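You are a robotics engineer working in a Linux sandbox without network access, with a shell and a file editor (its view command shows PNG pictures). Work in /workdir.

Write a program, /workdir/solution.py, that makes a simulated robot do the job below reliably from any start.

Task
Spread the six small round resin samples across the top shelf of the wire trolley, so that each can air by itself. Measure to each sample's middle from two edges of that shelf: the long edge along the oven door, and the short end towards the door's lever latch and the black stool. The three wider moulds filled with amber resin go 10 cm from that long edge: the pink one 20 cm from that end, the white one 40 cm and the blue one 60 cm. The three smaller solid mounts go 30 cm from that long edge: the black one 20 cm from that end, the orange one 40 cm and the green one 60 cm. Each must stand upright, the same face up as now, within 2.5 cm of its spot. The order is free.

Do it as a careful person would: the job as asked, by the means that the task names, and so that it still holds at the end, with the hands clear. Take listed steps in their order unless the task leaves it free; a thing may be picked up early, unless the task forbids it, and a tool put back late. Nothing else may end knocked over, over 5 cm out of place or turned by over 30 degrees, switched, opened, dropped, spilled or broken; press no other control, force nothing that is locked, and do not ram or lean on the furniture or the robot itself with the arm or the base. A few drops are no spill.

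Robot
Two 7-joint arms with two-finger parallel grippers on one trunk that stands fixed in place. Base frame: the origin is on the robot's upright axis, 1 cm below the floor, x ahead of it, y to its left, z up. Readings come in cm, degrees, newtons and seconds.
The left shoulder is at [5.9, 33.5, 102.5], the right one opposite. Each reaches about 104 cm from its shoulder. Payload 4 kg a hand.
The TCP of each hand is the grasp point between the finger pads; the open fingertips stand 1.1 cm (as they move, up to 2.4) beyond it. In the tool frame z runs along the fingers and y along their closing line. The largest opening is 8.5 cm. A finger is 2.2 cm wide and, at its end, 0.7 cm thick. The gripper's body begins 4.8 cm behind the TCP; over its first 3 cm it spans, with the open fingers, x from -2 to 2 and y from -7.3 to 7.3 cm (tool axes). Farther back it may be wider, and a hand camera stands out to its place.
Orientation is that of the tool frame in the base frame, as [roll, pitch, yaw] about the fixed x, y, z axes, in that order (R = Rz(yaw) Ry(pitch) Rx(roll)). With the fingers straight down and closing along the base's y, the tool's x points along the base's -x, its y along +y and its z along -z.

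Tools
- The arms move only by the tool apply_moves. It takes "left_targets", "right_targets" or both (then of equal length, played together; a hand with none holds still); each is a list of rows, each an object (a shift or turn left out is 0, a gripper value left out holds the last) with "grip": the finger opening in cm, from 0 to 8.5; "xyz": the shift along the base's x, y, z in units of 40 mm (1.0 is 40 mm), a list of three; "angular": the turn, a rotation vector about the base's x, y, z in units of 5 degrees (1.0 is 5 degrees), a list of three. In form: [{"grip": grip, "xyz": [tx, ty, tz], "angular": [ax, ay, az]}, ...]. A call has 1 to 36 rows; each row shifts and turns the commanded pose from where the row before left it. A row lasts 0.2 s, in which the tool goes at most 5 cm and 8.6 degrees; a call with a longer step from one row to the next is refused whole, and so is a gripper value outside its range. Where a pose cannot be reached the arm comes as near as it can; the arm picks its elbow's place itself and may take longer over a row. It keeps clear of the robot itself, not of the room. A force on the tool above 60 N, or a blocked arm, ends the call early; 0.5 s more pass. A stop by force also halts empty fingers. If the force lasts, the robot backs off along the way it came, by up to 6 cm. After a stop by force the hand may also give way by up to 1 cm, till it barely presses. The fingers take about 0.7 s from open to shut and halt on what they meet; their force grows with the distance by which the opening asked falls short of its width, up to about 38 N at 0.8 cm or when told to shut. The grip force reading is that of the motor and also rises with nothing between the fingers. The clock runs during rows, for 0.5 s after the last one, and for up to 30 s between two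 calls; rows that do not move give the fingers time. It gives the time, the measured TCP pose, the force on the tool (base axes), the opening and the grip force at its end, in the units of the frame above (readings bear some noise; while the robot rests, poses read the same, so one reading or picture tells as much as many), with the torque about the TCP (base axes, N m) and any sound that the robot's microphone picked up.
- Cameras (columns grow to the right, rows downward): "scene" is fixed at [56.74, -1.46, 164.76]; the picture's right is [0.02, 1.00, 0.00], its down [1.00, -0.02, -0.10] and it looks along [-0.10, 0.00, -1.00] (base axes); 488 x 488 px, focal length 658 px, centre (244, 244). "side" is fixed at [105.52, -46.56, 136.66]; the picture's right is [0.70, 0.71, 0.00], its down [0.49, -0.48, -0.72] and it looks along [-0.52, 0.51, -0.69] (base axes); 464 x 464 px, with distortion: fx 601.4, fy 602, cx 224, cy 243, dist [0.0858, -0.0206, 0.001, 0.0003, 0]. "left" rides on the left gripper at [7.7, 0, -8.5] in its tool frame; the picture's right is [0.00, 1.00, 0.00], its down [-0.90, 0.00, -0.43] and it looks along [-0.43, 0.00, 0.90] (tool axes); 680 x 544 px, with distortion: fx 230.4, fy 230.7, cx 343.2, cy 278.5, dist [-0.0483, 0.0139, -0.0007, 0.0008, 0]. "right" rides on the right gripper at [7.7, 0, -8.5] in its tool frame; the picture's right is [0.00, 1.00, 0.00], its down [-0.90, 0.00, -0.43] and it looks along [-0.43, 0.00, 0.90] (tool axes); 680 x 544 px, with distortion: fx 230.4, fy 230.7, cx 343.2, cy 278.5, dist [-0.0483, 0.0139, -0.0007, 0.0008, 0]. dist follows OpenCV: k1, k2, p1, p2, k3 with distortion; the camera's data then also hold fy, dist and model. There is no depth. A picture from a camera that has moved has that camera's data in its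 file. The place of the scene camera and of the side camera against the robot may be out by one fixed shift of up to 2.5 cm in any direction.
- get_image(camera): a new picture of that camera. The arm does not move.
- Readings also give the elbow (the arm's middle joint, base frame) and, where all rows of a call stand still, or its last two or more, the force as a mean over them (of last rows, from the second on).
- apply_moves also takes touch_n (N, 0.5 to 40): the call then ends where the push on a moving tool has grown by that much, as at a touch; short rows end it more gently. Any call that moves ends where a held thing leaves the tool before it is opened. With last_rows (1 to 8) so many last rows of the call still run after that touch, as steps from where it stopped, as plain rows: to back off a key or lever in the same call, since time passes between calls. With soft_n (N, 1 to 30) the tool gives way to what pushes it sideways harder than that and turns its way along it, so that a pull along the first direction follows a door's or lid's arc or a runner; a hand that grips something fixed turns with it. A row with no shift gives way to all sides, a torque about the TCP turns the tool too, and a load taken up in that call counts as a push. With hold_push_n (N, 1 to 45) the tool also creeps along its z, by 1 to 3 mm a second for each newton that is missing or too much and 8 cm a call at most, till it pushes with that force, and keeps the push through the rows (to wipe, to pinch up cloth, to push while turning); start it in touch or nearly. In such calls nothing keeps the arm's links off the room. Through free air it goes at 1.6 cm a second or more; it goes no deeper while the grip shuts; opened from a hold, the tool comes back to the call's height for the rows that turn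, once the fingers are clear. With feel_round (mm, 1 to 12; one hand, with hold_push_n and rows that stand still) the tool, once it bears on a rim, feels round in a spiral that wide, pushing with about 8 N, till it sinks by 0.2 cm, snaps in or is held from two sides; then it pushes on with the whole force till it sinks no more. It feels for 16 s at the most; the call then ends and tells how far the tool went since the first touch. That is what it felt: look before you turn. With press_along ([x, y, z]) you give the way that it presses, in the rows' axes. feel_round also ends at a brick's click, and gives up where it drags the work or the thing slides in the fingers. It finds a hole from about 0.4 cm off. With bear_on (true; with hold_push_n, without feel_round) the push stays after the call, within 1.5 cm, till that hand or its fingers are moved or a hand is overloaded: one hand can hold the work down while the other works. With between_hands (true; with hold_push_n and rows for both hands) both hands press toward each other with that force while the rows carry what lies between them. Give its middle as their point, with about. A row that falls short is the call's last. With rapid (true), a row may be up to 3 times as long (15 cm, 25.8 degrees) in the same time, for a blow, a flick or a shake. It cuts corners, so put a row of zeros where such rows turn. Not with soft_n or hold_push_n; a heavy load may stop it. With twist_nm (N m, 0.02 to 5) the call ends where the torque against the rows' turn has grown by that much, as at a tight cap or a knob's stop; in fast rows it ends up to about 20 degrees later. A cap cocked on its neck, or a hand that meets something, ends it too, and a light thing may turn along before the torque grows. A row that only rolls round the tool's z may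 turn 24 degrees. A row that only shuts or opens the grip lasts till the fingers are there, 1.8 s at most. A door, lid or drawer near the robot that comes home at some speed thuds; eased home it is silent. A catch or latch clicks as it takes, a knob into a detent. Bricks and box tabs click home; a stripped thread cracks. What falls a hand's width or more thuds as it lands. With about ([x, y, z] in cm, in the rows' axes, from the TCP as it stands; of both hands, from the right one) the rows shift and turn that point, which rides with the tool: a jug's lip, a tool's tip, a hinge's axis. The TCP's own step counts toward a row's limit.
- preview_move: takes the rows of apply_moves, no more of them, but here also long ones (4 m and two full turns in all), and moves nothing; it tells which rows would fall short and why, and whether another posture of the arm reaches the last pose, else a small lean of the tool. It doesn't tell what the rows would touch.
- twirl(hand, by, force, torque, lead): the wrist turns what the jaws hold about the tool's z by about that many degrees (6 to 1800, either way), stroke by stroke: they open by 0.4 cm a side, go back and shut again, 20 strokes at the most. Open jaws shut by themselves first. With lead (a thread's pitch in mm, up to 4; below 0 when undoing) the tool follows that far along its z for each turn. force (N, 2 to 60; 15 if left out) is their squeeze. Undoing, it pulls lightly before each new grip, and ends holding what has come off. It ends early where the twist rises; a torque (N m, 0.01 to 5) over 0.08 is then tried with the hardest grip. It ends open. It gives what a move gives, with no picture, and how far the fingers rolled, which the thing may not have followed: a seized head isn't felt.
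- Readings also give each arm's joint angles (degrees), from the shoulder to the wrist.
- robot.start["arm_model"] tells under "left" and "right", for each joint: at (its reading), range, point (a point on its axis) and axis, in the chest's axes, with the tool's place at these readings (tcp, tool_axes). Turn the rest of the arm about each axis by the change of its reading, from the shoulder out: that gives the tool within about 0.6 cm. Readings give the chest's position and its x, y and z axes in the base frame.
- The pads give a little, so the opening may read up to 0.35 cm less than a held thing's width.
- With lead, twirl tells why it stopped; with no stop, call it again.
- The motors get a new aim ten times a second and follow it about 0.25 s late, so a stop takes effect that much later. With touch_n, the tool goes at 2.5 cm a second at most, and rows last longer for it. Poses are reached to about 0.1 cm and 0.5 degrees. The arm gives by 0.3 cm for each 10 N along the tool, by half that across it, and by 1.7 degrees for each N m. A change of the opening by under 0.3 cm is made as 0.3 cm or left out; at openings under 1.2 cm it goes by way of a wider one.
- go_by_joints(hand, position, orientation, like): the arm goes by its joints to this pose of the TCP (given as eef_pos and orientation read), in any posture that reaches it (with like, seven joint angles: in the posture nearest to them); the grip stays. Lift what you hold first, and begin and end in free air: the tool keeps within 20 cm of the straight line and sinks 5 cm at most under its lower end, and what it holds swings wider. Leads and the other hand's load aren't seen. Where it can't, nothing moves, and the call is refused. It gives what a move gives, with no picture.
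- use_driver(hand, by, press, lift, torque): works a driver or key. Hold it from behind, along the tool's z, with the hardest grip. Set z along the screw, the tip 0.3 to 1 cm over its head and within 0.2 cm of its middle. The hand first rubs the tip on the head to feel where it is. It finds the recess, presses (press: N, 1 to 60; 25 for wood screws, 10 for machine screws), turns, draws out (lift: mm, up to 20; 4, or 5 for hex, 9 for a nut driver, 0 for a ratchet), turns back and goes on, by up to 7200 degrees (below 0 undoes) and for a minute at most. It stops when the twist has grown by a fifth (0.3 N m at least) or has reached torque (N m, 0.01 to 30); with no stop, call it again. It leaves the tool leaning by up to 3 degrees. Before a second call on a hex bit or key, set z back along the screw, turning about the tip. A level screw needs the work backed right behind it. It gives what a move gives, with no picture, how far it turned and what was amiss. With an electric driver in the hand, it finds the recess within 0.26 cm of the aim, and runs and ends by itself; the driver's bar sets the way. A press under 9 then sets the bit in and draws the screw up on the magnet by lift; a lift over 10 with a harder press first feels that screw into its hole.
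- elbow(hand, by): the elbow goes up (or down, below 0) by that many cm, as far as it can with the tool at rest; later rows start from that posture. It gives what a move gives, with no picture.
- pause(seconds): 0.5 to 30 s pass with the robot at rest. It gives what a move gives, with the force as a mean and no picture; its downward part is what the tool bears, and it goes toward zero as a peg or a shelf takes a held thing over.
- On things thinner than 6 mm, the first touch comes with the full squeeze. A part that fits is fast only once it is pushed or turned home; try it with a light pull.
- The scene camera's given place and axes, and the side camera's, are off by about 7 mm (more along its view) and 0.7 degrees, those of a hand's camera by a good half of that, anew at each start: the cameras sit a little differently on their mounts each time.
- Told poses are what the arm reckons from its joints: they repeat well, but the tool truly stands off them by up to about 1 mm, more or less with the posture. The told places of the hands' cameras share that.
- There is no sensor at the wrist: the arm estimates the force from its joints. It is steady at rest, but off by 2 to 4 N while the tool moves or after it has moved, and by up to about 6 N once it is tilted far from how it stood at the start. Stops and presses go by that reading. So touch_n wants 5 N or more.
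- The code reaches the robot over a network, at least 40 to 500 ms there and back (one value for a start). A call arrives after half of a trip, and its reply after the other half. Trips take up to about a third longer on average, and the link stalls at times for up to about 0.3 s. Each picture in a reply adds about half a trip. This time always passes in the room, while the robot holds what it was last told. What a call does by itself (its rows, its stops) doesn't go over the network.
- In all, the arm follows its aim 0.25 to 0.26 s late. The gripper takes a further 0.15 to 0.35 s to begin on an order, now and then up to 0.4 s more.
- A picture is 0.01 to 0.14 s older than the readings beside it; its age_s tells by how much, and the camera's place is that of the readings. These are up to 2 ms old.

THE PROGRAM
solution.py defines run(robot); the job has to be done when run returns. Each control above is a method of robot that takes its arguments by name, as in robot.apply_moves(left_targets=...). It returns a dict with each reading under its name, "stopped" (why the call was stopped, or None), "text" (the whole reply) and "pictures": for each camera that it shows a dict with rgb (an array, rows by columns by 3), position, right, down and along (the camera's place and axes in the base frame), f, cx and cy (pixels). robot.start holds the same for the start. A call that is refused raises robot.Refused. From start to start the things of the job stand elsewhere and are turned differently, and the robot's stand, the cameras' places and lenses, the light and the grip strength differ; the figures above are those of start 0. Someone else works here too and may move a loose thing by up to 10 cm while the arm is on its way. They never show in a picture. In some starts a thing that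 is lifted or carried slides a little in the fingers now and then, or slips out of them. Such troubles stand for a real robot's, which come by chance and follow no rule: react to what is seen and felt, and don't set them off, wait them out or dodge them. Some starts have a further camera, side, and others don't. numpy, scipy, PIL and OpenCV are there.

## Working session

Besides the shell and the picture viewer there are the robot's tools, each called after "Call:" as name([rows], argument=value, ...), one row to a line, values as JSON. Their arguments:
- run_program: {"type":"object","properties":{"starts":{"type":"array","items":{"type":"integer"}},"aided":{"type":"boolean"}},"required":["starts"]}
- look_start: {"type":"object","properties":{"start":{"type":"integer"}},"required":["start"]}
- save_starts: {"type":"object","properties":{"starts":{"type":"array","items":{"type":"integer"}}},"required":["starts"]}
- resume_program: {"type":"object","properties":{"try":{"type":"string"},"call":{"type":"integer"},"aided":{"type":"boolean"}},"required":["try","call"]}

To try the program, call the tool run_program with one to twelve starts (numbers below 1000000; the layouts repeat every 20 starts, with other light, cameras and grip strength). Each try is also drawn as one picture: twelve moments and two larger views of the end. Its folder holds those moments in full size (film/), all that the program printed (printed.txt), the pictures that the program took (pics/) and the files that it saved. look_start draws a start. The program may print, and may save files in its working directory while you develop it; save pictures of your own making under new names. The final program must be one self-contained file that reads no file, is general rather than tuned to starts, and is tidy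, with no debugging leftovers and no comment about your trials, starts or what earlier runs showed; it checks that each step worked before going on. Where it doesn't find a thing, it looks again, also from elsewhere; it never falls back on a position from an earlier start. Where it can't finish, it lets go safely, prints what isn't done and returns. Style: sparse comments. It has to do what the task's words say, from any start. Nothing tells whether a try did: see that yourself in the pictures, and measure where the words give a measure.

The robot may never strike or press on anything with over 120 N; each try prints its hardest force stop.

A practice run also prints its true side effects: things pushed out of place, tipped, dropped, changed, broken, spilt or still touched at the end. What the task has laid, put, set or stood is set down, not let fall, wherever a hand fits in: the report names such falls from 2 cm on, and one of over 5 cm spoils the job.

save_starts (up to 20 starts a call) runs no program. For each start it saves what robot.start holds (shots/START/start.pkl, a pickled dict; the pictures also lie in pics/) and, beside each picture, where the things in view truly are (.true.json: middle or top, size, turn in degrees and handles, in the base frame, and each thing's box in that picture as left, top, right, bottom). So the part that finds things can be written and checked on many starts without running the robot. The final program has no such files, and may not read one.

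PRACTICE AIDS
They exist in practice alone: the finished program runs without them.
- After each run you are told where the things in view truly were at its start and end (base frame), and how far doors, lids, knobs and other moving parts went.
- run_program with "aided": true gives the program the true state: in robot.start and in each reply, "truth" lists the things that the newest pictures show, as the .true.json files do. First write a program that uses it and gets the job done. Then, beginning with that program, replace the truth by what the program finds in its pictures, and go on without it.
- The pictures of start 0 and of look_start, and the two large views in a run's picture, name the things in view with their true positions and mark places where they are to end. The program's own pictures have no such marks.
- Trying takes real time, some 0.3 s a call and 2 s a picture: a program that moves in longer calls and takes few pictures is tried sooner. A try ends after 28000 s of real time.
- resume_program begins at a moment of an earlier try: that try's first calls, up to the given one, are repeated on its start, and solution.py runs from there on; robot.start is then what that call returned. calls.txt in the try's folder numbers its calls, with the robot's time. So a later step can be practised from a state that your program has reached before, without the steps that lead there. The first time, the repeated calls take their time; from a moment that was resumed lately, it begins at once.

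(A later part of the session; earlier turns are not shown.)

View /workdir/dev/m_left0.png

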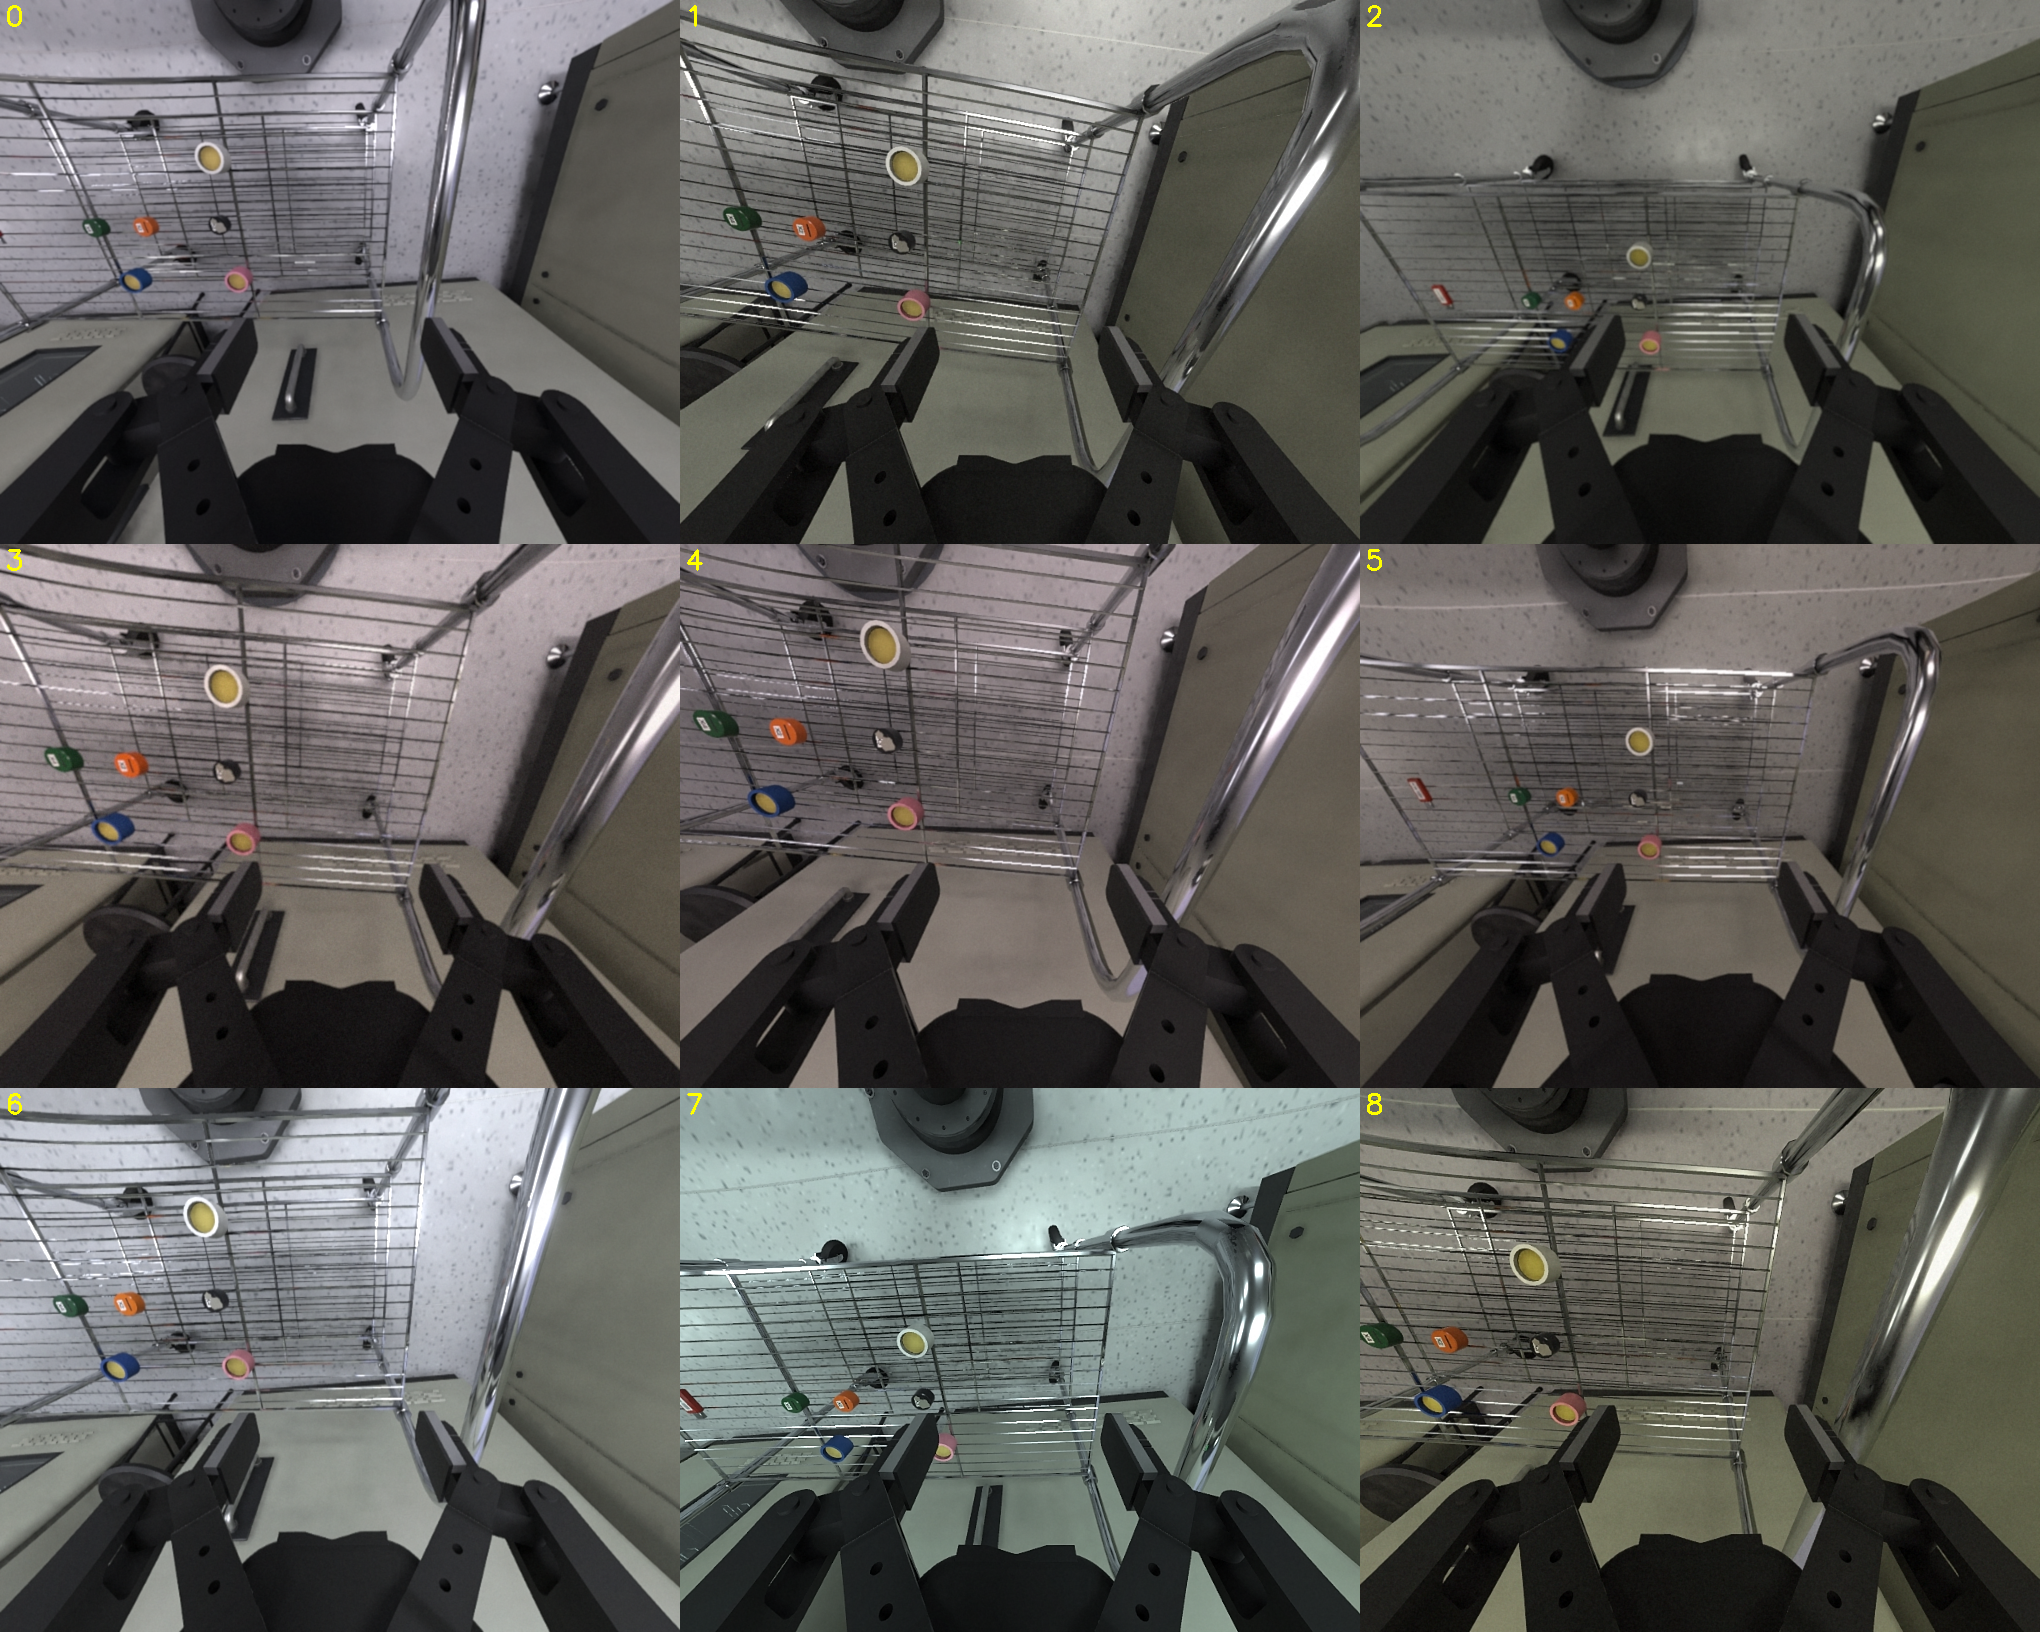

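```bash
cd /workdir; cat > dev/tab.py <<'E'
import pickle,json,glob,sys,numpy as np
for s in range(20):
    d=pickle.load(open(f'shots/{s}/start.pkl','rb'))
    th={}
    for f in glob.glob(f'shots/{s}/pics/*.true.json'):
        for t in json.load(open(f))['things']:
            th[(t['name'],tuple(t.get('centre',t.get('top',[0]))))]=t
    sh=[t for t in th.values() if 'top shelf' in t['name']][0]
    print(s,len(d['pictures']),d['left_eef_pos'],d['right_eef_pos'],'shelf',sh['top'],sh['yaw'])
    a=np.radians(sh['yaw']);R=np.array([[np.cos(a),np.sin(a)],[-np.sin(a),np.cos(a)]])
    print('     ',[tuple(np.round(R@(np.array(k[1][:2])-sh['top'][:2]),1).tolist()) for k,t in sorted(th.items()) if 'resin' in k[0] or 'flash' in k[0]])
    for k,t in th.items():
        if not('resin' in k[0] or 'flash' in k[0] or 'trolley' in k[0]): print('      ',t)
E
python3 dev/tab.py | head -150
```

```text
0 4 [58.46, 22.61, 90.74] [48.34, -24.89, 84.46] shelf [59.2, -7.9, 59.5] 0.0
      [(-10.1, 11.4), (9.9, 11.5), (10.0, -8.5), (0.2, -31.0), (-0.1, 10.0), (0.0, -12.0), (0.0, -3.0)]
1 4 [59.13, 44.05, 82.94] [46.01, 0.12, 84.37] shelf [58.6, 17.4, 59.2] -9.0
      [(-10.0, 11.5), (10.0, -8.5), (10.0, 11.4), (-0.2, -31.0), (-0.1, -12.1), (-0.0, -3.0), (0.0, 9.9)]
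2 4 [57.22, 25.64, 88.8] [52.57, -13.98, 81.51] shelf [73.5, 2.7, 57.5] -1.0
      [(-10.0, 11.4), (10.1, -8.5), (10.0, 11.5), (0.0, -31.0), (0.0, -12.0), (0.1, -3.0), (0.0, 10.0)]
3 4 [62.29, 23.53, 81.02] [51.68, -16.87, 78.62] shelf [61.0, -1.9, 58.2] -4.0
      [(-9.9, 11.5), (10.0, -8.4), (10.0, 11.5), (0.1, -31.0), (0.0, -11.9), (0.0, -2.9), (0.0, 10.0)]
4 4 [63.38, 44.13, 82.2] [45.93, -2.07, 82.8] shelf [58.1, 16.5, 58.5] -6.0
      [(-10.0, 11.4), (10.0, -8.5), (10.0, 11.5), (0.1, -31.1), (0.1, -12.1), (0.0, -3.0), (-0.0, 10.0)]
5 4 [56.78, 26.65, 90.43] [52.8, -12.97, 80.4] shelf [62.4, 5.1, 59.1] -2.0
      [(-10.0, 11.5), (10.0, -8.6), (10.0, 11.5), (0.1, -31.0), (0.0, -12.0), (0.0, -3.0), (0.1, 10.0)]
6 4 [59.74, 33.96, 84.95] [58.42, -11.17, 89.93] shelf [56.9, 6.1, 59.0] 1.0
      [(-10.0, 11.5), (10.0, 11.4), (10.0, -8.6), (-0.1, -31.0), (-0.0, 10.0), (-0.1, -3.0), (-0.0, -12.0)]
       {'name': 'bake oven door latch', 'centre': [101.9, -10.9, 85.7], 'handles': [[101.0, -10.7, 83.0]], 'moves': 'turns', 'axis': [1.0, 0.07, 0.0], 'pivot': [104.7, -10.4, 87.5], 'now': 0.0, 'shut_open': [0.0, 90.0]}
7 4 [50.51, 20.04, 82.43] [53.58, -25.86, 86.94] shelf [63.7, -5.9, 58.9] 2.0
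      [(-10.1, 11.5), (9.9, 11.6), (10.0, -8.5), (0.2, -30.9), (-0.1, 10.0), (-0.0, -3.0), (0.1, -12.0)]
8 4 [54.62, 43.45, 80.52] [53.68, -8.7, 83.5] shelf [56.8, 12.3, 59.3] -4.0
      [(-9.9, 11.5), (10.0, -8.4), (10.0, 11.5), (0.1, -31.0), (0.0, -11.9), (0.0, -3.0), (0.0, 10.0)]
9 4 [62.19, 40.81, 82.52] [51.18, -18.32, 80.18] shelf [63.7, 6.2, 59.3] -6.0
      [(-10.0, 11.4), (10.0, -8.4), (9.9, 11.6), (0.2, -31.0), (0.2, -12.0), (0.0, -3.0), (-0.0, 10.0)]
10 4 [55.25, 22.96, 90.11] [46.71, -27.86, 87.66] shelf [59.5, -4.2, 58.8] -6.0
      [(-10.0, 11.5), (10.0, -8.5), (10.1, 11.4), (-0.1, -31.0), (-0.0, -12.0), (0.0, -3.0), (0.1, 10.0)]
11 4 [42.75, 49.73, 87.37] [45.75, 4.64, 85.55] shelf [56.5, 24.3, 57.5] 2.0
      [(-9.9, 11.6), (10.1, 11.5), (10.0, -8.6), (-0.2, -31.0), (0.1, 10.0), (-0.0, -3.0), (-0.0, -12.0)]
12 4 [62.74, 41.44, 84.27] [60.47, -16.65, 85.09] shelf [46.4, 9.2, 59.1] 3.0
      [(-9.9, 11.5), (10.0, 11.5), (10.0, -8.5), (-0.0, -31.0), (0.0, 10.0), (0.0, -3.0), (-0.0, -12.0)]
13 4 [57.71, 36.77, 89.0] [52.6, -13.82, 88.59] shelf [60.5, 6.5, 57.7] -1.0
      [(-10.0, 11.5), (10.0, -8.5), (10.0, 11.5), (-0.1, -31.0), (-0.1, -12.0), (-0.0, -3.0), (0.0, 10.0)]
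14 4 [55.73, 27.34, 90.58] [59.38, -20.11, 88.32] shelf [44.2, 4.3, 59.3] 2.0
      [(-10.0, 11.6), (10.0, 11.5), (9.9, -8.6), (-0.2, -30.9), (0.0, 10.0), (-0.1, -3.0), (-0.1, -11.9)]
       {'name': 'bake oven door latch', 'centre': [103.3, -10.6, 85.9], 'handles': [[102.3, -10.4, 83.3]], 'moves': 'turns', 'axis': [1.0, 0.09, 0.0], 'pivot': [106.0, -10.1, 87.8], 'now': 0.0, 'shut_open': [0.0, 90.0]}
15 4 [56.25, 50.0, 89.84] [45.82, -3.83, 81.38] shelf [59.6, 22.0, 58.5] 2.0
      [(-10.0, 11.5), (10.0, 11.6), (10.1, -8.5), (0.2, -30.9), (-0.1, 10.0), (-0.0, -3.0), (0.1, -12.0)]
16 4 [56.36, 27.35, 88.77] [58.61, -26.29, 85.79] shelf [63.0, -3.4, 58.1] -9.0
      [(-9.9, 11.6), (10.0, -8.5), (10.1, 11.4), (-0.3, -31.0), (-0.0, -12.1), (-0.0, -3.0), (0.1, 9.9)]
       {'name': 'bake oven door latch', 'centre': [92.2, -26.8, 84.8], 'handles': [[91.3, -26.5, 82.1]], 'moves': 'turns', 'axis': [0.99, -0.1, 0.0], 'pivot': [95.0, -26.8, 86.6], 'now': 0.0, 'shut_open': [0.0, 90.0], 'box': [-13, 477, -5, 488]}
17 4 [61.57, 43.17, 82.15] [53.4, -10.12, 82.6] shelf [60.4, 14.4, 59.5] -1.0
      [(-10.0, 11.5), (10.1, -8.5), (10.0, 11.5), (0.0, -31.0), (0.0, -12.0), (0.1, -3.0), (0.0, 10.0)]
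18 4 [59.48, 31.87, 88.83] [49.86, -21.7, 83.46] shelf [64.1, 0.4, 58.9] -7.0
      [(-10.0, 11.6), (9.9, -8.6), (10.1, 11.4), (-0.2, -31.1), (-0.0, -12.0), (-0.0, -3.0), (0.1, 10.0)]
19 4 [57.63, 20.21, 89.69] [48.05, -25.35, 85.25] shelf [56.9, -1.1, 58.4] 3.0
      [(-10.0, 11.5), (10.0, 11.5), (10.0, -8.5), (-0.1, -30.9), (0.0, 10.0), (-0.1, -3.0), (-0.0, -12.0)]
```

View /workdir/dev/m_right1.png

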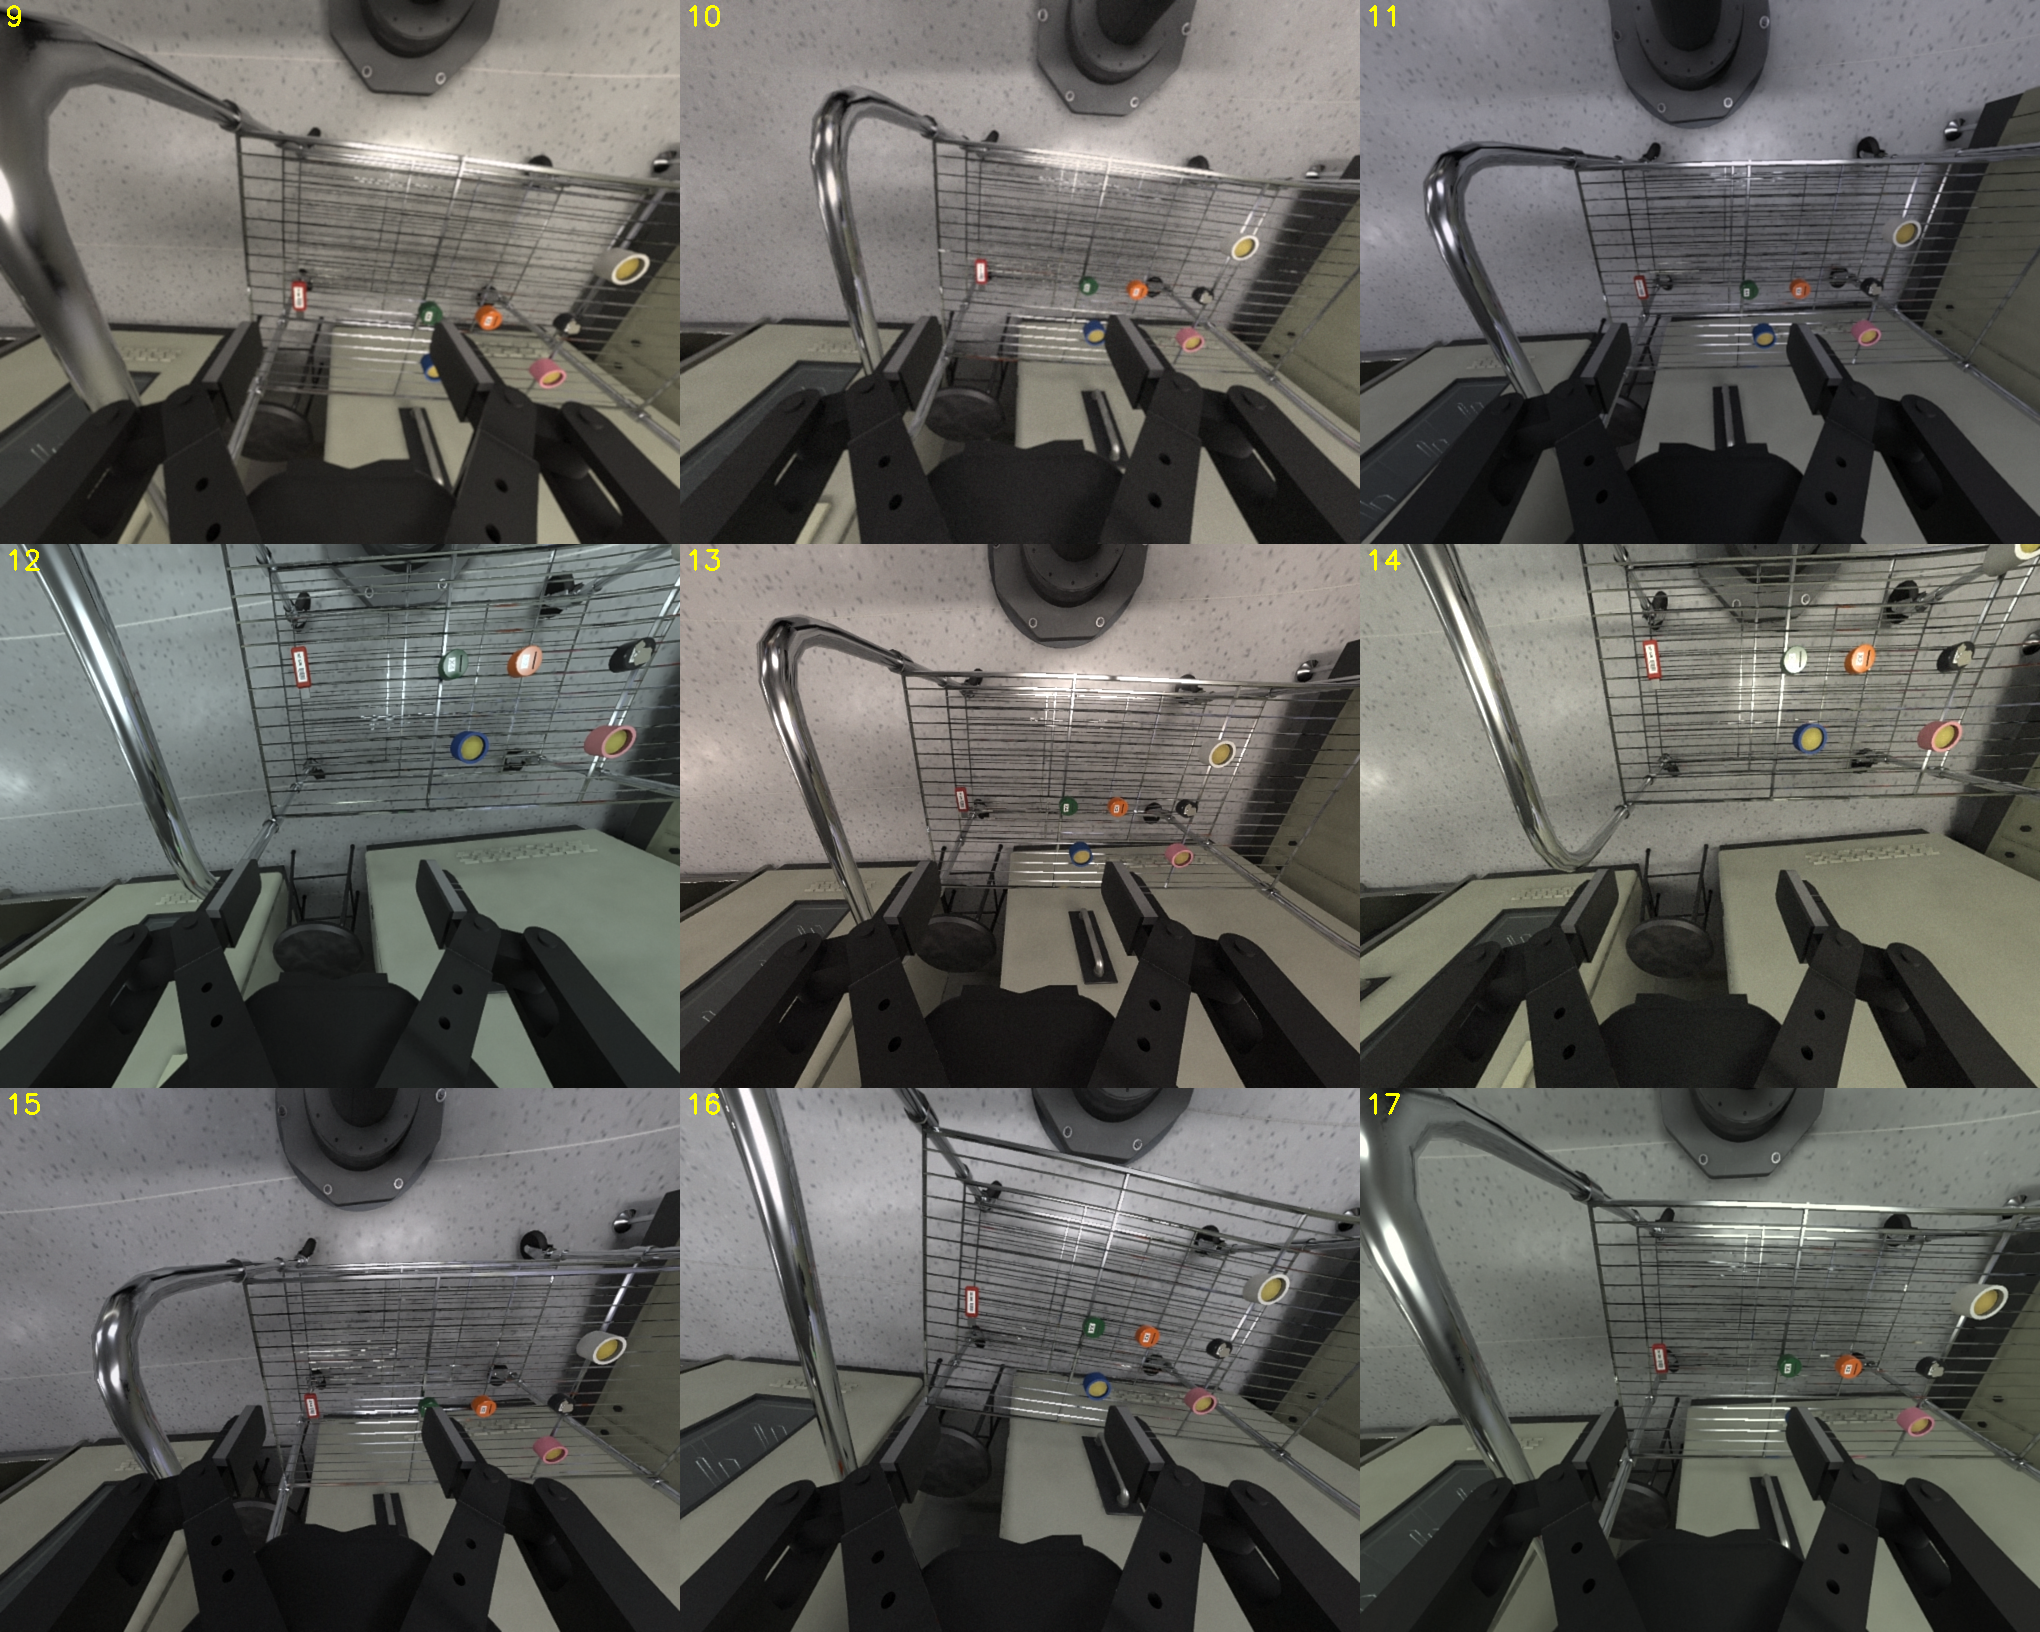

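```bash
cd /workdir; cat > dev/common.py <<'E'
import pickle,json,glob,numpy as np,cv2
LOC={'white':(-10,11.5),'pink':(10,11.5),'blue':(10,-8.5),'black':(0,10),'orange':(0,-3),'green':(0,-12)}
def load(s): return pickle.load(open(f'/workdir/shots/{s}/start.pkl','rb'))
def things(s):
    th={}
    for f in glob.glob(f'/workdir/shots/{s}/pics/*.true.json'):
        for t in json.load(open(f))['things']:
            th[(t['name'],tuple(t.get('centre',t.get('top',[0]))))]=t
    return list(th.values())
def truth(s):
    th=things(s)
    sh=[t for t in th if 'top shelf' in t['name']][0]
    a=np.radians(sh['yaw']);R=np.array([[np.cos(a),np.sin(a)],[-np.sin(a),np.cos(a)]])
    A=[];B=[];pos={}
    for t in th:
        if 'resin' in t['name']:
            l=R@(np.array(t['centre'][:2])-sh['top'][:2])
            n=min(LOC,key=lambda k:np.hypot(*(l-LOC[k])))
            A.append(LOC[n]);B.append(t['centre'][:2]);pos[n]=np.array(t['centre'])
    A.append((0,0));B.append(sh['top'][:2])
    A=np.array(A,float);B=np.array(B)
    a0=A-A.mean(0);b0=B-B.mean(0)
    yaw=np.arctan2((a0[:,0]*b0[:,1]-a0[:,1]*b0[:,0]).sum(),(a0*b0).sum())
    R=np.array([[np.cos(yaw),-np.sin(yaw)],[np.sin(yaw),np.cos(yaw)]])
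    c=B.mean(0)-R@A.mean(0)
    return np.array([c[0],c[1],sh['top'][2],yaw]),pos
def project(p,P):
    d=np.asarray(P,float)-p['position']
    x=d@p['right'];y=d@p['down'];z=d@p['along']
    z=np.maximum(z,1e-3);x=x/z;y=y/z
    if 'dist' in p:
        k1,k2,p1,p2,k3=p['dist'];r=x*x+y*y;g=1+k1*r+k2*r*r+k3*r**3
        x,y=x*g+2*p1*x*y+p2*(r+2*x*x),y*g+p1*(r+2*y*y)+2*p2*x*y
    return np.stack([p['cx']+p['f']*x,p['cy']+p.get('fy',p['f'])*y],-1)
def rect(p,sh,res=0.08,dz=0,U=26,V=46):
    u,v=np.meshgrid(np.arange(-U,U,res),np.arange(-V,V,res),indexing='ij')
    c,s=np.cos(sh[3]),np.sin(sh[3])
    P=np.stack([sh[0]+c*u-s*v,sh[1]+s*u+c*v,np.full_like(u,sh[2]+dz)],-1)
    q=project(p,P).astype(np.float32)
    im=cv2.remap(p['rgb'],q[...,0],q[...,1],cv2.INTER_LINEAR)
    m=(q[...,0]>0)&(q[...,1]>0)&(q[...,0]<p['rgb'].shape[1]-1)&(q[...,1]<p['rgb'].shape[0]-1)
    return im,m
E
cat > dev/avg.py <<'E'
from common import *
acc=0;w=0
for s in range(20):
    d=load(s);sh,pos=truth(s)
    print(s,sh[:3].round(2),np.degrees(sh[3]).round(2))
    for c in ['left','right']:
        im,m=rect(d['pictures'][c],sh,res=0.05)
        acc=acc+im*m[...,None].astype(float);w=w+m
a=acc/np.maximum(w,1)[...,None]
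cv2.imwrite('/workdir/dev/avg.png',np.clip((a[:,:,::-1]-40)*2.2,0,255).astype(np.uint8))
d=load(6);sh,pos=truth(6)
cv2.imwrite('/workdir/dev/r.png',np.vstack([rect(d['pictures'][c],sh)[0] for c in ['left','right','scene']])[:,:,::-1])
E
cd dev; python3 avg.py
```

```text
0 [59.16 -7.92 59.5 ] 0.27
1 [58.57 17.36 59.2 ] -9.22
2 [73.52  2.68 57.5 ] -0.93
3 [61.02 -1.85 58.2 ] -4.01
4 [58.1  16.46 58.5 ] -5.74
5 [62.41  5.08 59.1 ] -2.03
6 [56.88  6.08 59.  ] 0.89
7 [63.68 -5.9  58.9 ] 2.33
8 [56.82 12.33 59.3 ] -4.0
9 [63.72  6.19 59.3 ] -5.54
10 [59.52 -4.21 58.8 ] -6.18
11 [56.54 24.3  57.5 ] 1.67
12 [46.41  9.2  59.1 ] 2.83
13 [60.47  6.5  57.7 ] -1.19
14 [44.15  4.32 59.3 ] 1.67
15 [59.63 22.   58.5 ] 2.26
16 [63.03 -3.42 58.1 ] -9.39
17 [60.42 14.4  59.5 ] -1.01
18 [64.1   0.39 58.9 ] -7.34
19 [56.88 -1.1  58.4 ] 2.87
```

View /workdir/dev/avg.png

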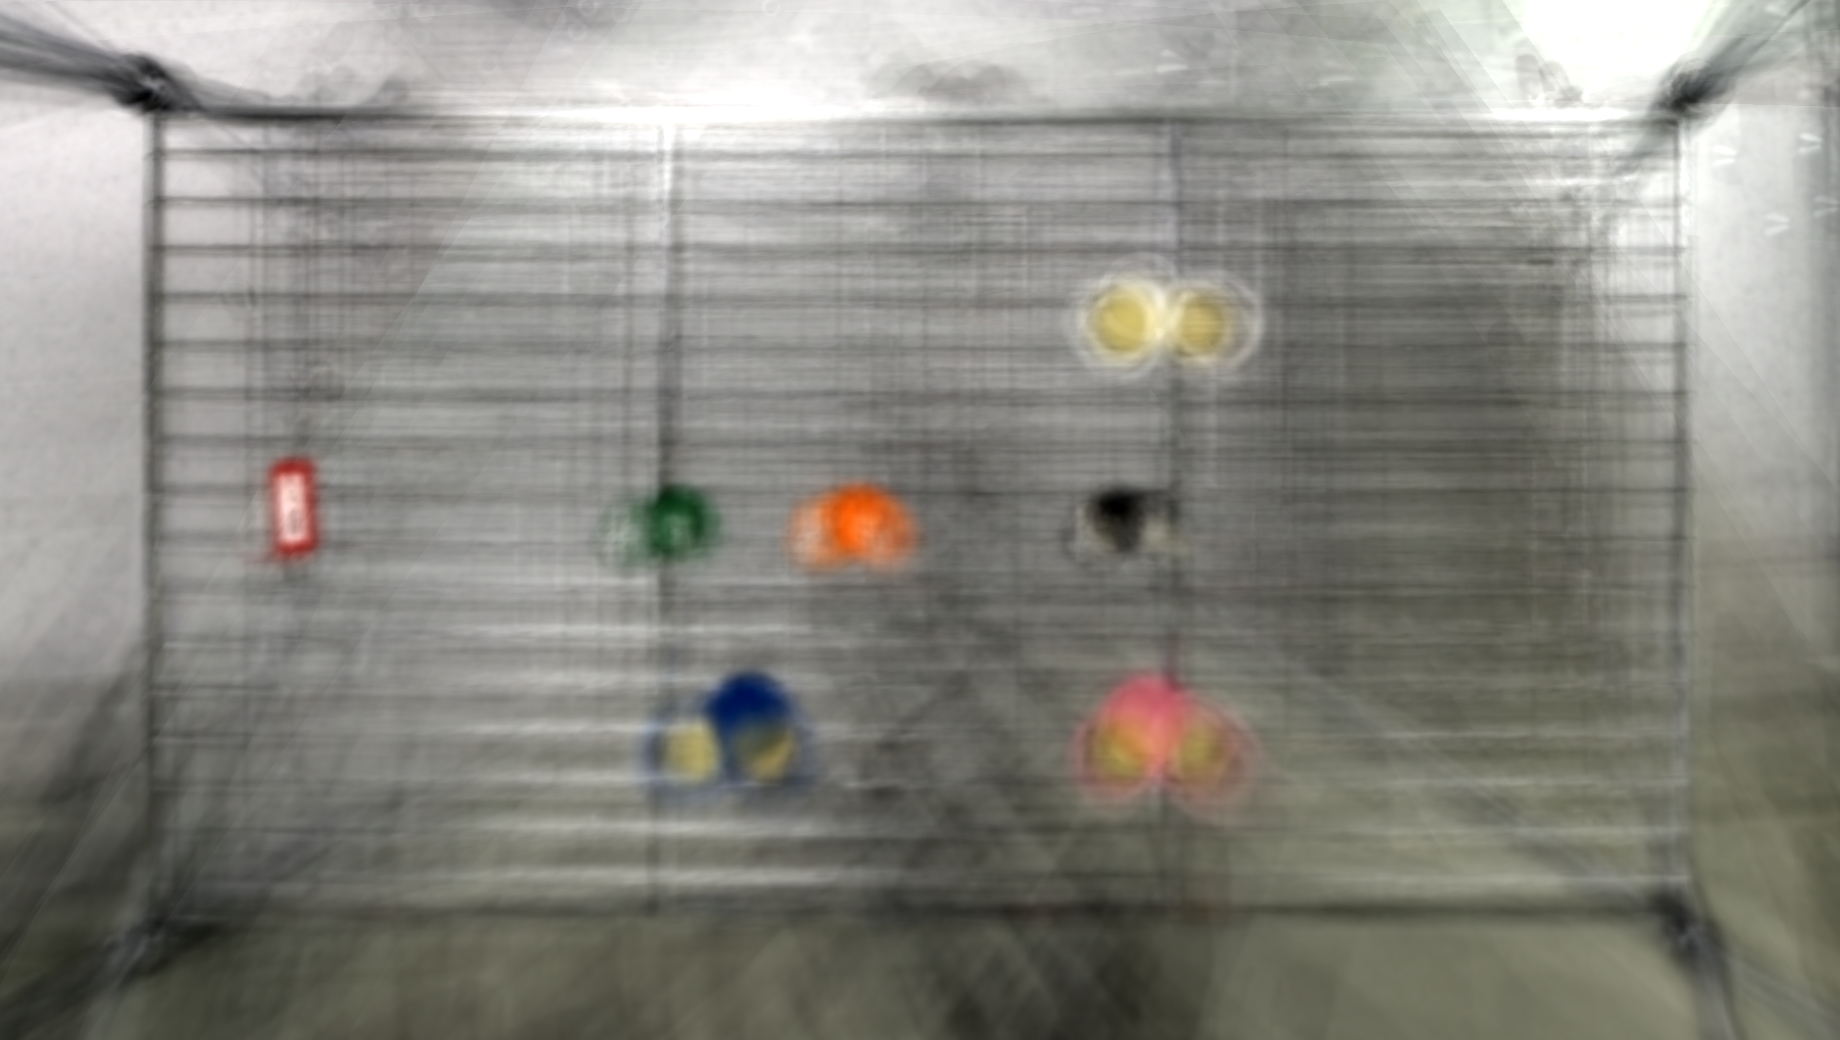

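View /workdir/dev/r.png

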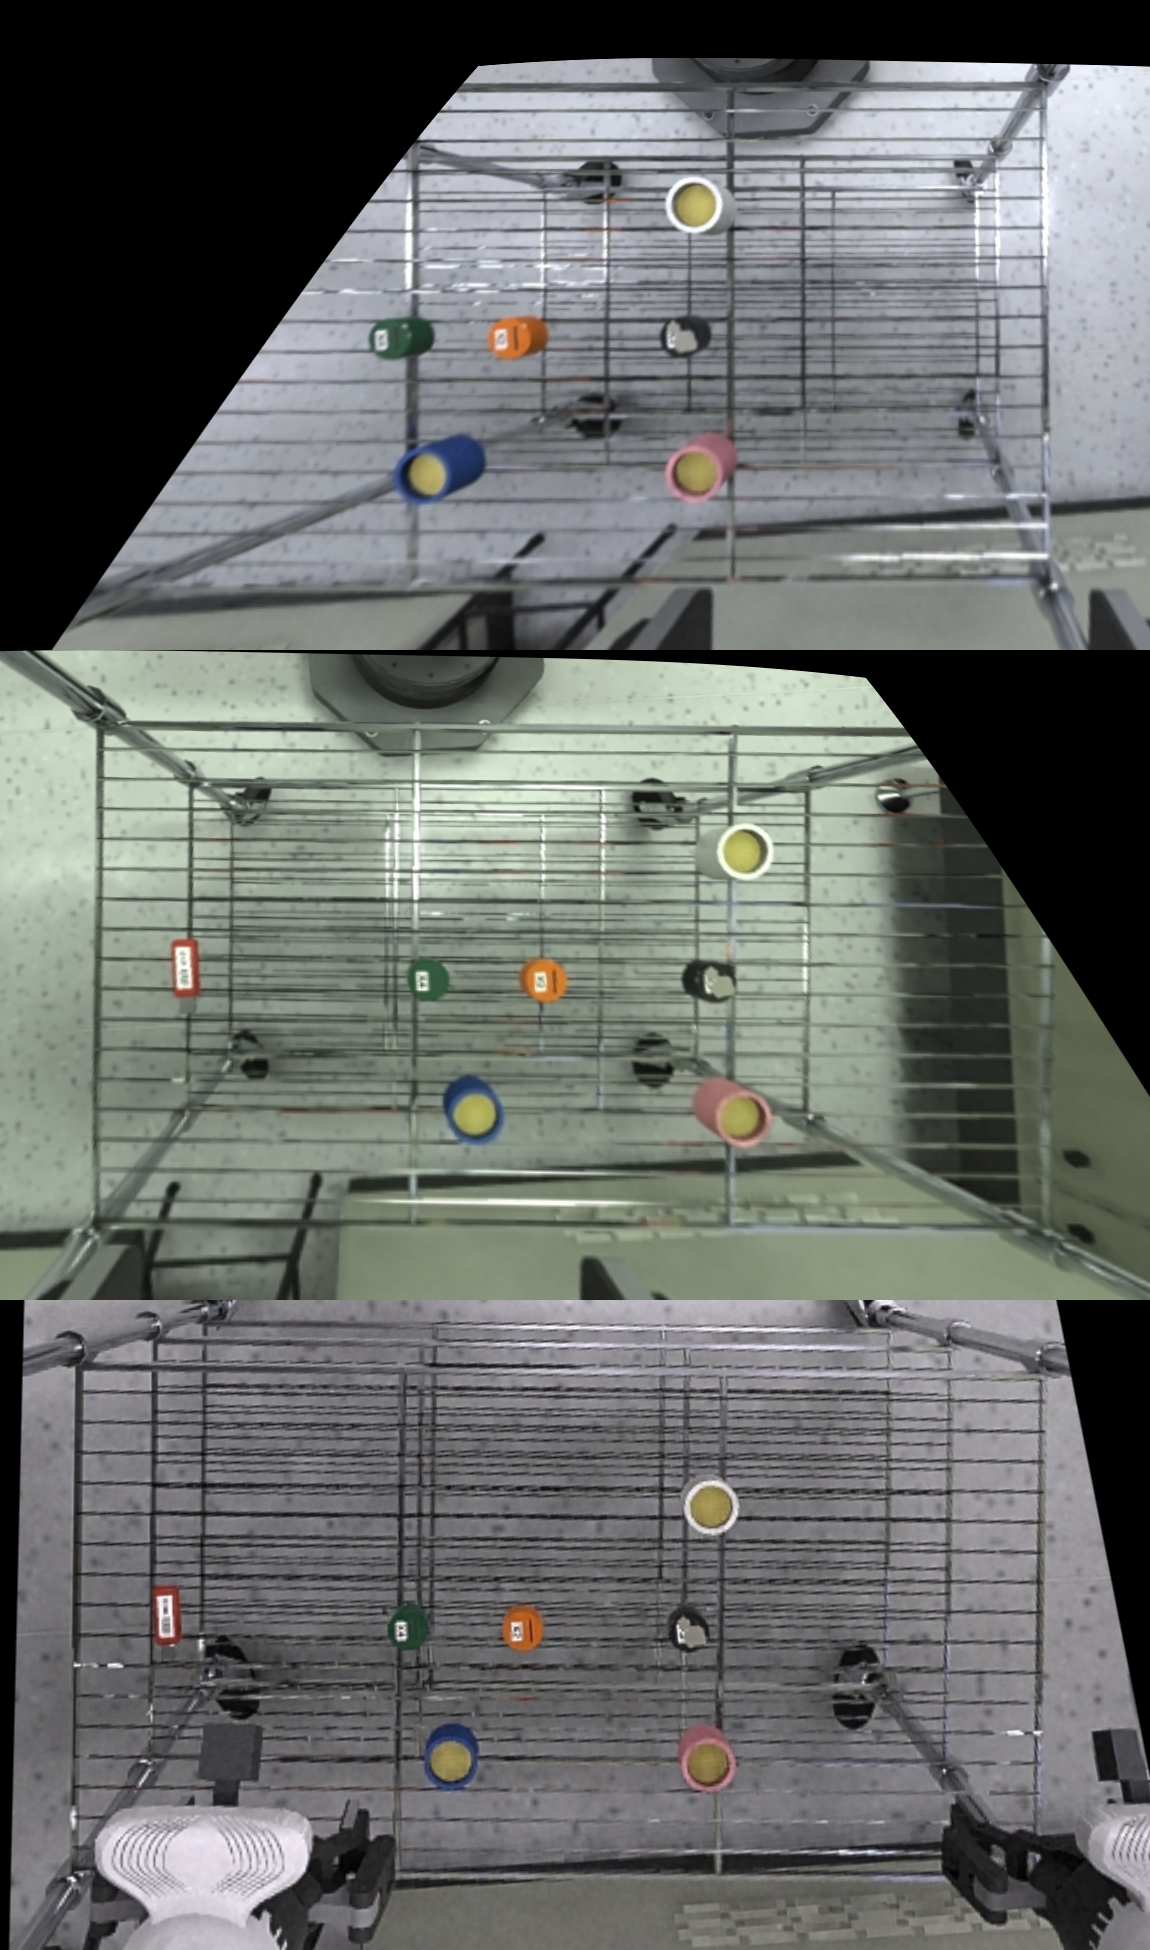

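```bash
cd /workdir; cat > solution.py <<'E'
import numpy as np, pickle
from scipy.spatial.transform import Rotation as Rot
DOWN=np.diag([-1.,1,-1])
def ori(yaw,tilt=0): return Rot.from_euler('z',yaw,degrees=True).as_matrix()@Rot.from_euler('y',-tilt,degrees=True).as_matrix()@DOWN
def run(robot):
    st={'r':robot.start}; log=[]
    def pose(h):
        r=st['r']; return np.array(r[h+'_eef_pos']),Rot.from_euler('xyz',r[h+'_orientation'],degrees=True).as_matrix()
    def move(h,p=None,R=None,grip=None,step=3.,**kw):
        p0,R0=pose(h)
        p=p0 if p is None else np.array(p,float); R=R0 if R is None else R
        rv=Rot.from_matrix(R@R0.T).as_rotvec(degrees=True)
        n=int(min(36,max(1,np.ceil(np.linalg.norm(p-p0)/step),np.ceil(np.linalg.norm(rv)/7))))
        row={'xyz':((p-p0)/n/4).tolist(),'angular':(rv/n/5).tolist()}
        if grip is not None: row['grip']=grip
        r=robot.apply_moves(**{h+'_targets':[row]*n},**kw); st['r']=r
        print(h,'aim',p.round(2),'got',r[h+'_eef_pos'],r[h+'_orientation'],'F',r[h+'_force'],'gap',r[h+'_finger_gap'],r[h+'_finger_force'],'t',r['t'],r['stopped'],list(r.get('pictures',{})))
        return r
    def pic(h,tag):
        r=robot.get_image(camera=h); log.append((tag,h,r,{k:v for k,v in st['r'].items() if k!='pictures'})); return r
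    T=robot.start['truth']
    sh=[t for t in T if 'top shelf' in t['name']][0]
    c=np.array(sh['top']);yaw=0.27
    Rs=Rot.from_euler('z',yaw,degrees=True).as_matrix()
    W=lambda u,v,z: c+Rs@np.array([u,v,z])
    r=move('left',W(-2,22,30),ori(yaw)); print(r['text']); print(r.keys())
    move('right',W(-2,-22,30),ori(yaw))
    r=pic('left','survey'); print(r['text'],r.keys()); pic('right','survey')
    h='right'
    move(h,W(-7.26,-20,8),ori(yaw+90),grip=0)
    pic(h,'closed')
    move(h,W(-7.26,-20,3.6),ori(yaw+90))
    r=move(h,W(-7.26,-20,1.2),ori(yaw+90),step=0.1,touch_n=5); print(r['text'])
    pic(h,'touch')
    move(h,W(-7.26,-20,8),ori(yaw+90))
    for name,(u,v),(gu,gv),w in [('green',(0,-12),(-10.5,-18.5),3.1),('orange',(0,-3),(-10.2,1.5),3.1),('blue',(10,-8.5),(10.5,-18.5),4.1)]:
        move(h,W(u,v,14),ori(yaw),grip=8.5); pic(h,name+'14')
        move(h,W(u,v,7),ori(yaw),grip=w+2.5); pic(h,name+'7')
        move(h,W(u,v,2.7),ori(yaw),step=1); pic(h,name+'down')
        move(h,grip=w-0.6); pic(h,name+'grip')
        move(h,W(u,v,7),ori(yaw),step=1)
        move(h,W(gu,gv,7),ori(yaw)); pic(h,name+'carry')
        move(h,W(gu,gv,3.5),ori(yaw),step=1)
        r=move(h,W(gu,gv,2.2),ori(yaw),step=0.1,touch_n=5);print(r['text'])
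        move(h,grip=w+2); 
        move(h,W(gu,gv,10),ori(yaw),step=1.5); r=pic(h,name+'placed')
        print([t for t in r['truth'] if 'resin' in t['name']])
    r=robot.preview_move(right_targets=[{'xyz':[2,0,0]}]*4); print(r)
    pickle.dump(log,open('log.pkl','wb'))
E
```

```text
(no output)
```

Call:
run_program(starts=[0], aided=true)

```text
start 0: the program ran to its end; ended at 78 s after 59 calls; force stops 0; side effects: none; picture: runs/002_start0/film.png
truly, at the start (base frame, cm): filled resin mould middle [69.1, 3.6, 60.8], turned 4.0 degrees; wire trolley top shelf top [59.2, -7.9, 59.5], turned 0.0 degrees; filled resin mould middle [49.1, 3.5, 60.8], turned 4.0 degrees; filled resin mould middle [69.2, -16.4, 60.8], turned 4.0 degrees; resin mount middle [59.1, 2.1, 60.4], turned 4.0 degrees; resin mount middle [59.2, -10.9, 60.4], turned 4.0 degrees; resin mount middle [59.2, -19.9, 60.4], turned 4.0 degrees; flash drive middle [59.4, -38.9, 59.9], turned 4.0 degrees
truly, at the end (base frame, cm): filled resin mould middle [69.1, 3.6, 60.8], turned 4.0 degrees; wire trolley top shelf top [59.2, -7.9, 59.5], turned 0.0 degrees; filled resin mould middle [49.1, 3.5, 60.8], turned 4.0 degrees; filled resin mould middle [69.8, -26.4, 60.8], turned 4.0 degrees; resin mount middle [59.1, 2.1, 60.4], turned 4.0 degrees; resin mount middle [49.0, -6.5, 60.4], turned 2.0 degrees; resin mount middle [48.9, -26.5, 60.4], turned 4.0 degrees; flash drive middle [59.4, -38.9, 59.9], turned 4.0 degrees; wire trolley middle [59.2, -7.9, 46.5], turned 0.0 degrees; bake oven door latch middle [98.1, -10.2, 86.1], turned to 0.0 degrees (shut 0.0, open 90.0)
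truly, parts that move: bake oven door latch turns from 0 (shut) to 90 (open) degrees: 0 at the start, 0 to 0 on the way, 0 at the end
d resin mould', 'centre': [49.1, 3.5, 60.8], 'size': [4.2, 4.1, 2.6], 'yaw': 4.0, 'tilt': 0, 'foot_top_z': [59.5, 62.1]}, {'name': 'filled resin mould', 'centre': [69.8, -26.4, 60.8], 'size': [4.2, 4.1, 2.6], 'yaw': 4.0, 'tilt': 0, 'foot_top_z': [59.5, 62.1]}, {'name': 'resin mount', 'centre': [59.1, 2.1, 60.4], 'size': [3.2, 3.1, 1.8], 'yaw': 4.0, 'tilt': 0, 'foot_top_z': [59.5, 61.3]}, {'name': 'resin mount', 'centre': [49.0, -6.5, 60.4], 'size': [3.2, 3.1, 1.8], 'yaw': 2.0, 'tilt': 0, 'foot_top_z': [59.5, 61.3]}, {'name': 'resin mount', 'centre': [48.9, -26.5, 60.4], 'size': [3.2, 3.1, 1.8], 'yaw': 4.0, 'tilt': 0, 'foot_top_z': [59.5, 61.3]}]
{'stopped': None, 'text': 'right hand would fall short: row 2, 3, 4 (row 2: joint 4 at its end (1 is at the shoulder); short by 6.4 cm and 0.0 degrees; no clear posture reaches the last pose from here)', 'right hand would fall short': 'row 2, 3, 4 (row 2: joint 4 at its end (1 is at the shoulder); short by 6.4 cm and 0.0 degrees; no clear posture reaches the last pose from here)', 'truth': [{'name': 'filled resin mould', 'centre': [69.1, 3.6, 60.8], 'size': [4.2, 4.1, 2.6], 'yaw': 4.0, 'tilt': 0, 'foot_top_z': [59.5, 62.1]}, {'name': 'wire trolley top shelf', 'top': [59.2, -7.9, 59.5], 'size': [36.0, 70.0], 'yaw': 0.0}, {'name': 'filled resin mould', 'centre': [49.1, 3.5, 60.8], 'size': [4.2, 4.1, 2.6], 'yaw': 4.0, 'tilt': 0, 'foot_top_z': [59.5, 62.1]}, {'name': 'filled resin mould', 'centre': [69.8, -26.4, 60.8], 'size': [4.2, 4.1, 2.6], 'yaw': 4.0, 'tilt': 0, 'foot_top_z': [59.5, 62.1]}, {'name': 'resin mount', 'centre': [59.1, 2.1, 60.4], 'size': [3.2, 3.1, 1.8], 'yaw': 4.0, 'tilt': 0, 'foot_top_z':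 [59.5, 61.3]}, {'name': 'resin mount', 'centre': [49.0, -6.5, 60.4], 'size': [3.2, 3.1, 1.8], 'yaw': 2.0, 'tilt': 0, 'foot_top_z': [59.5, 61.3]}, {'name': 'resin mount', 'centre': [48.9, -26.5, 60.4], 'size': [3.2, 3.1, 1.8], 'yaw': 4.0, 'tilt': 0, 'foot_top_z': [59.5, 61.3]}, {'name': 'flash drive', 'centre': [59.4, -38.9, 59.9], 'size': [5.8, 1.9, 1.0], 'yaw': 4.0, 'tilt': 0, 'foot_top_z': [59.5, 60.4]}, {'name': 'wire trolley', 'centre': [59.2, -7.9, 46.5], 'size': [45.2, 80.1, 68.1], 'yaw': 0.0, 'tilt': 0, 'foot_top_z': [12.4, 80.5], 'handles': [[59.4, -46.9, 79.5], [58.9, 31.1, 79.5]]}, {'name': 'bake oven door latch', 'centre': [98.1, -10.2, 86.1], 'handles': [[97.2, -10.0, 83.5]], 'moves': 'turns', 'axis': [1.0, 0.07, 0.0], 'pivot': [100.9, -9.7, 88.0], 'now': 0.0, 'shut_open': [0.0, 90.0]}], 'pictures': {}}
```

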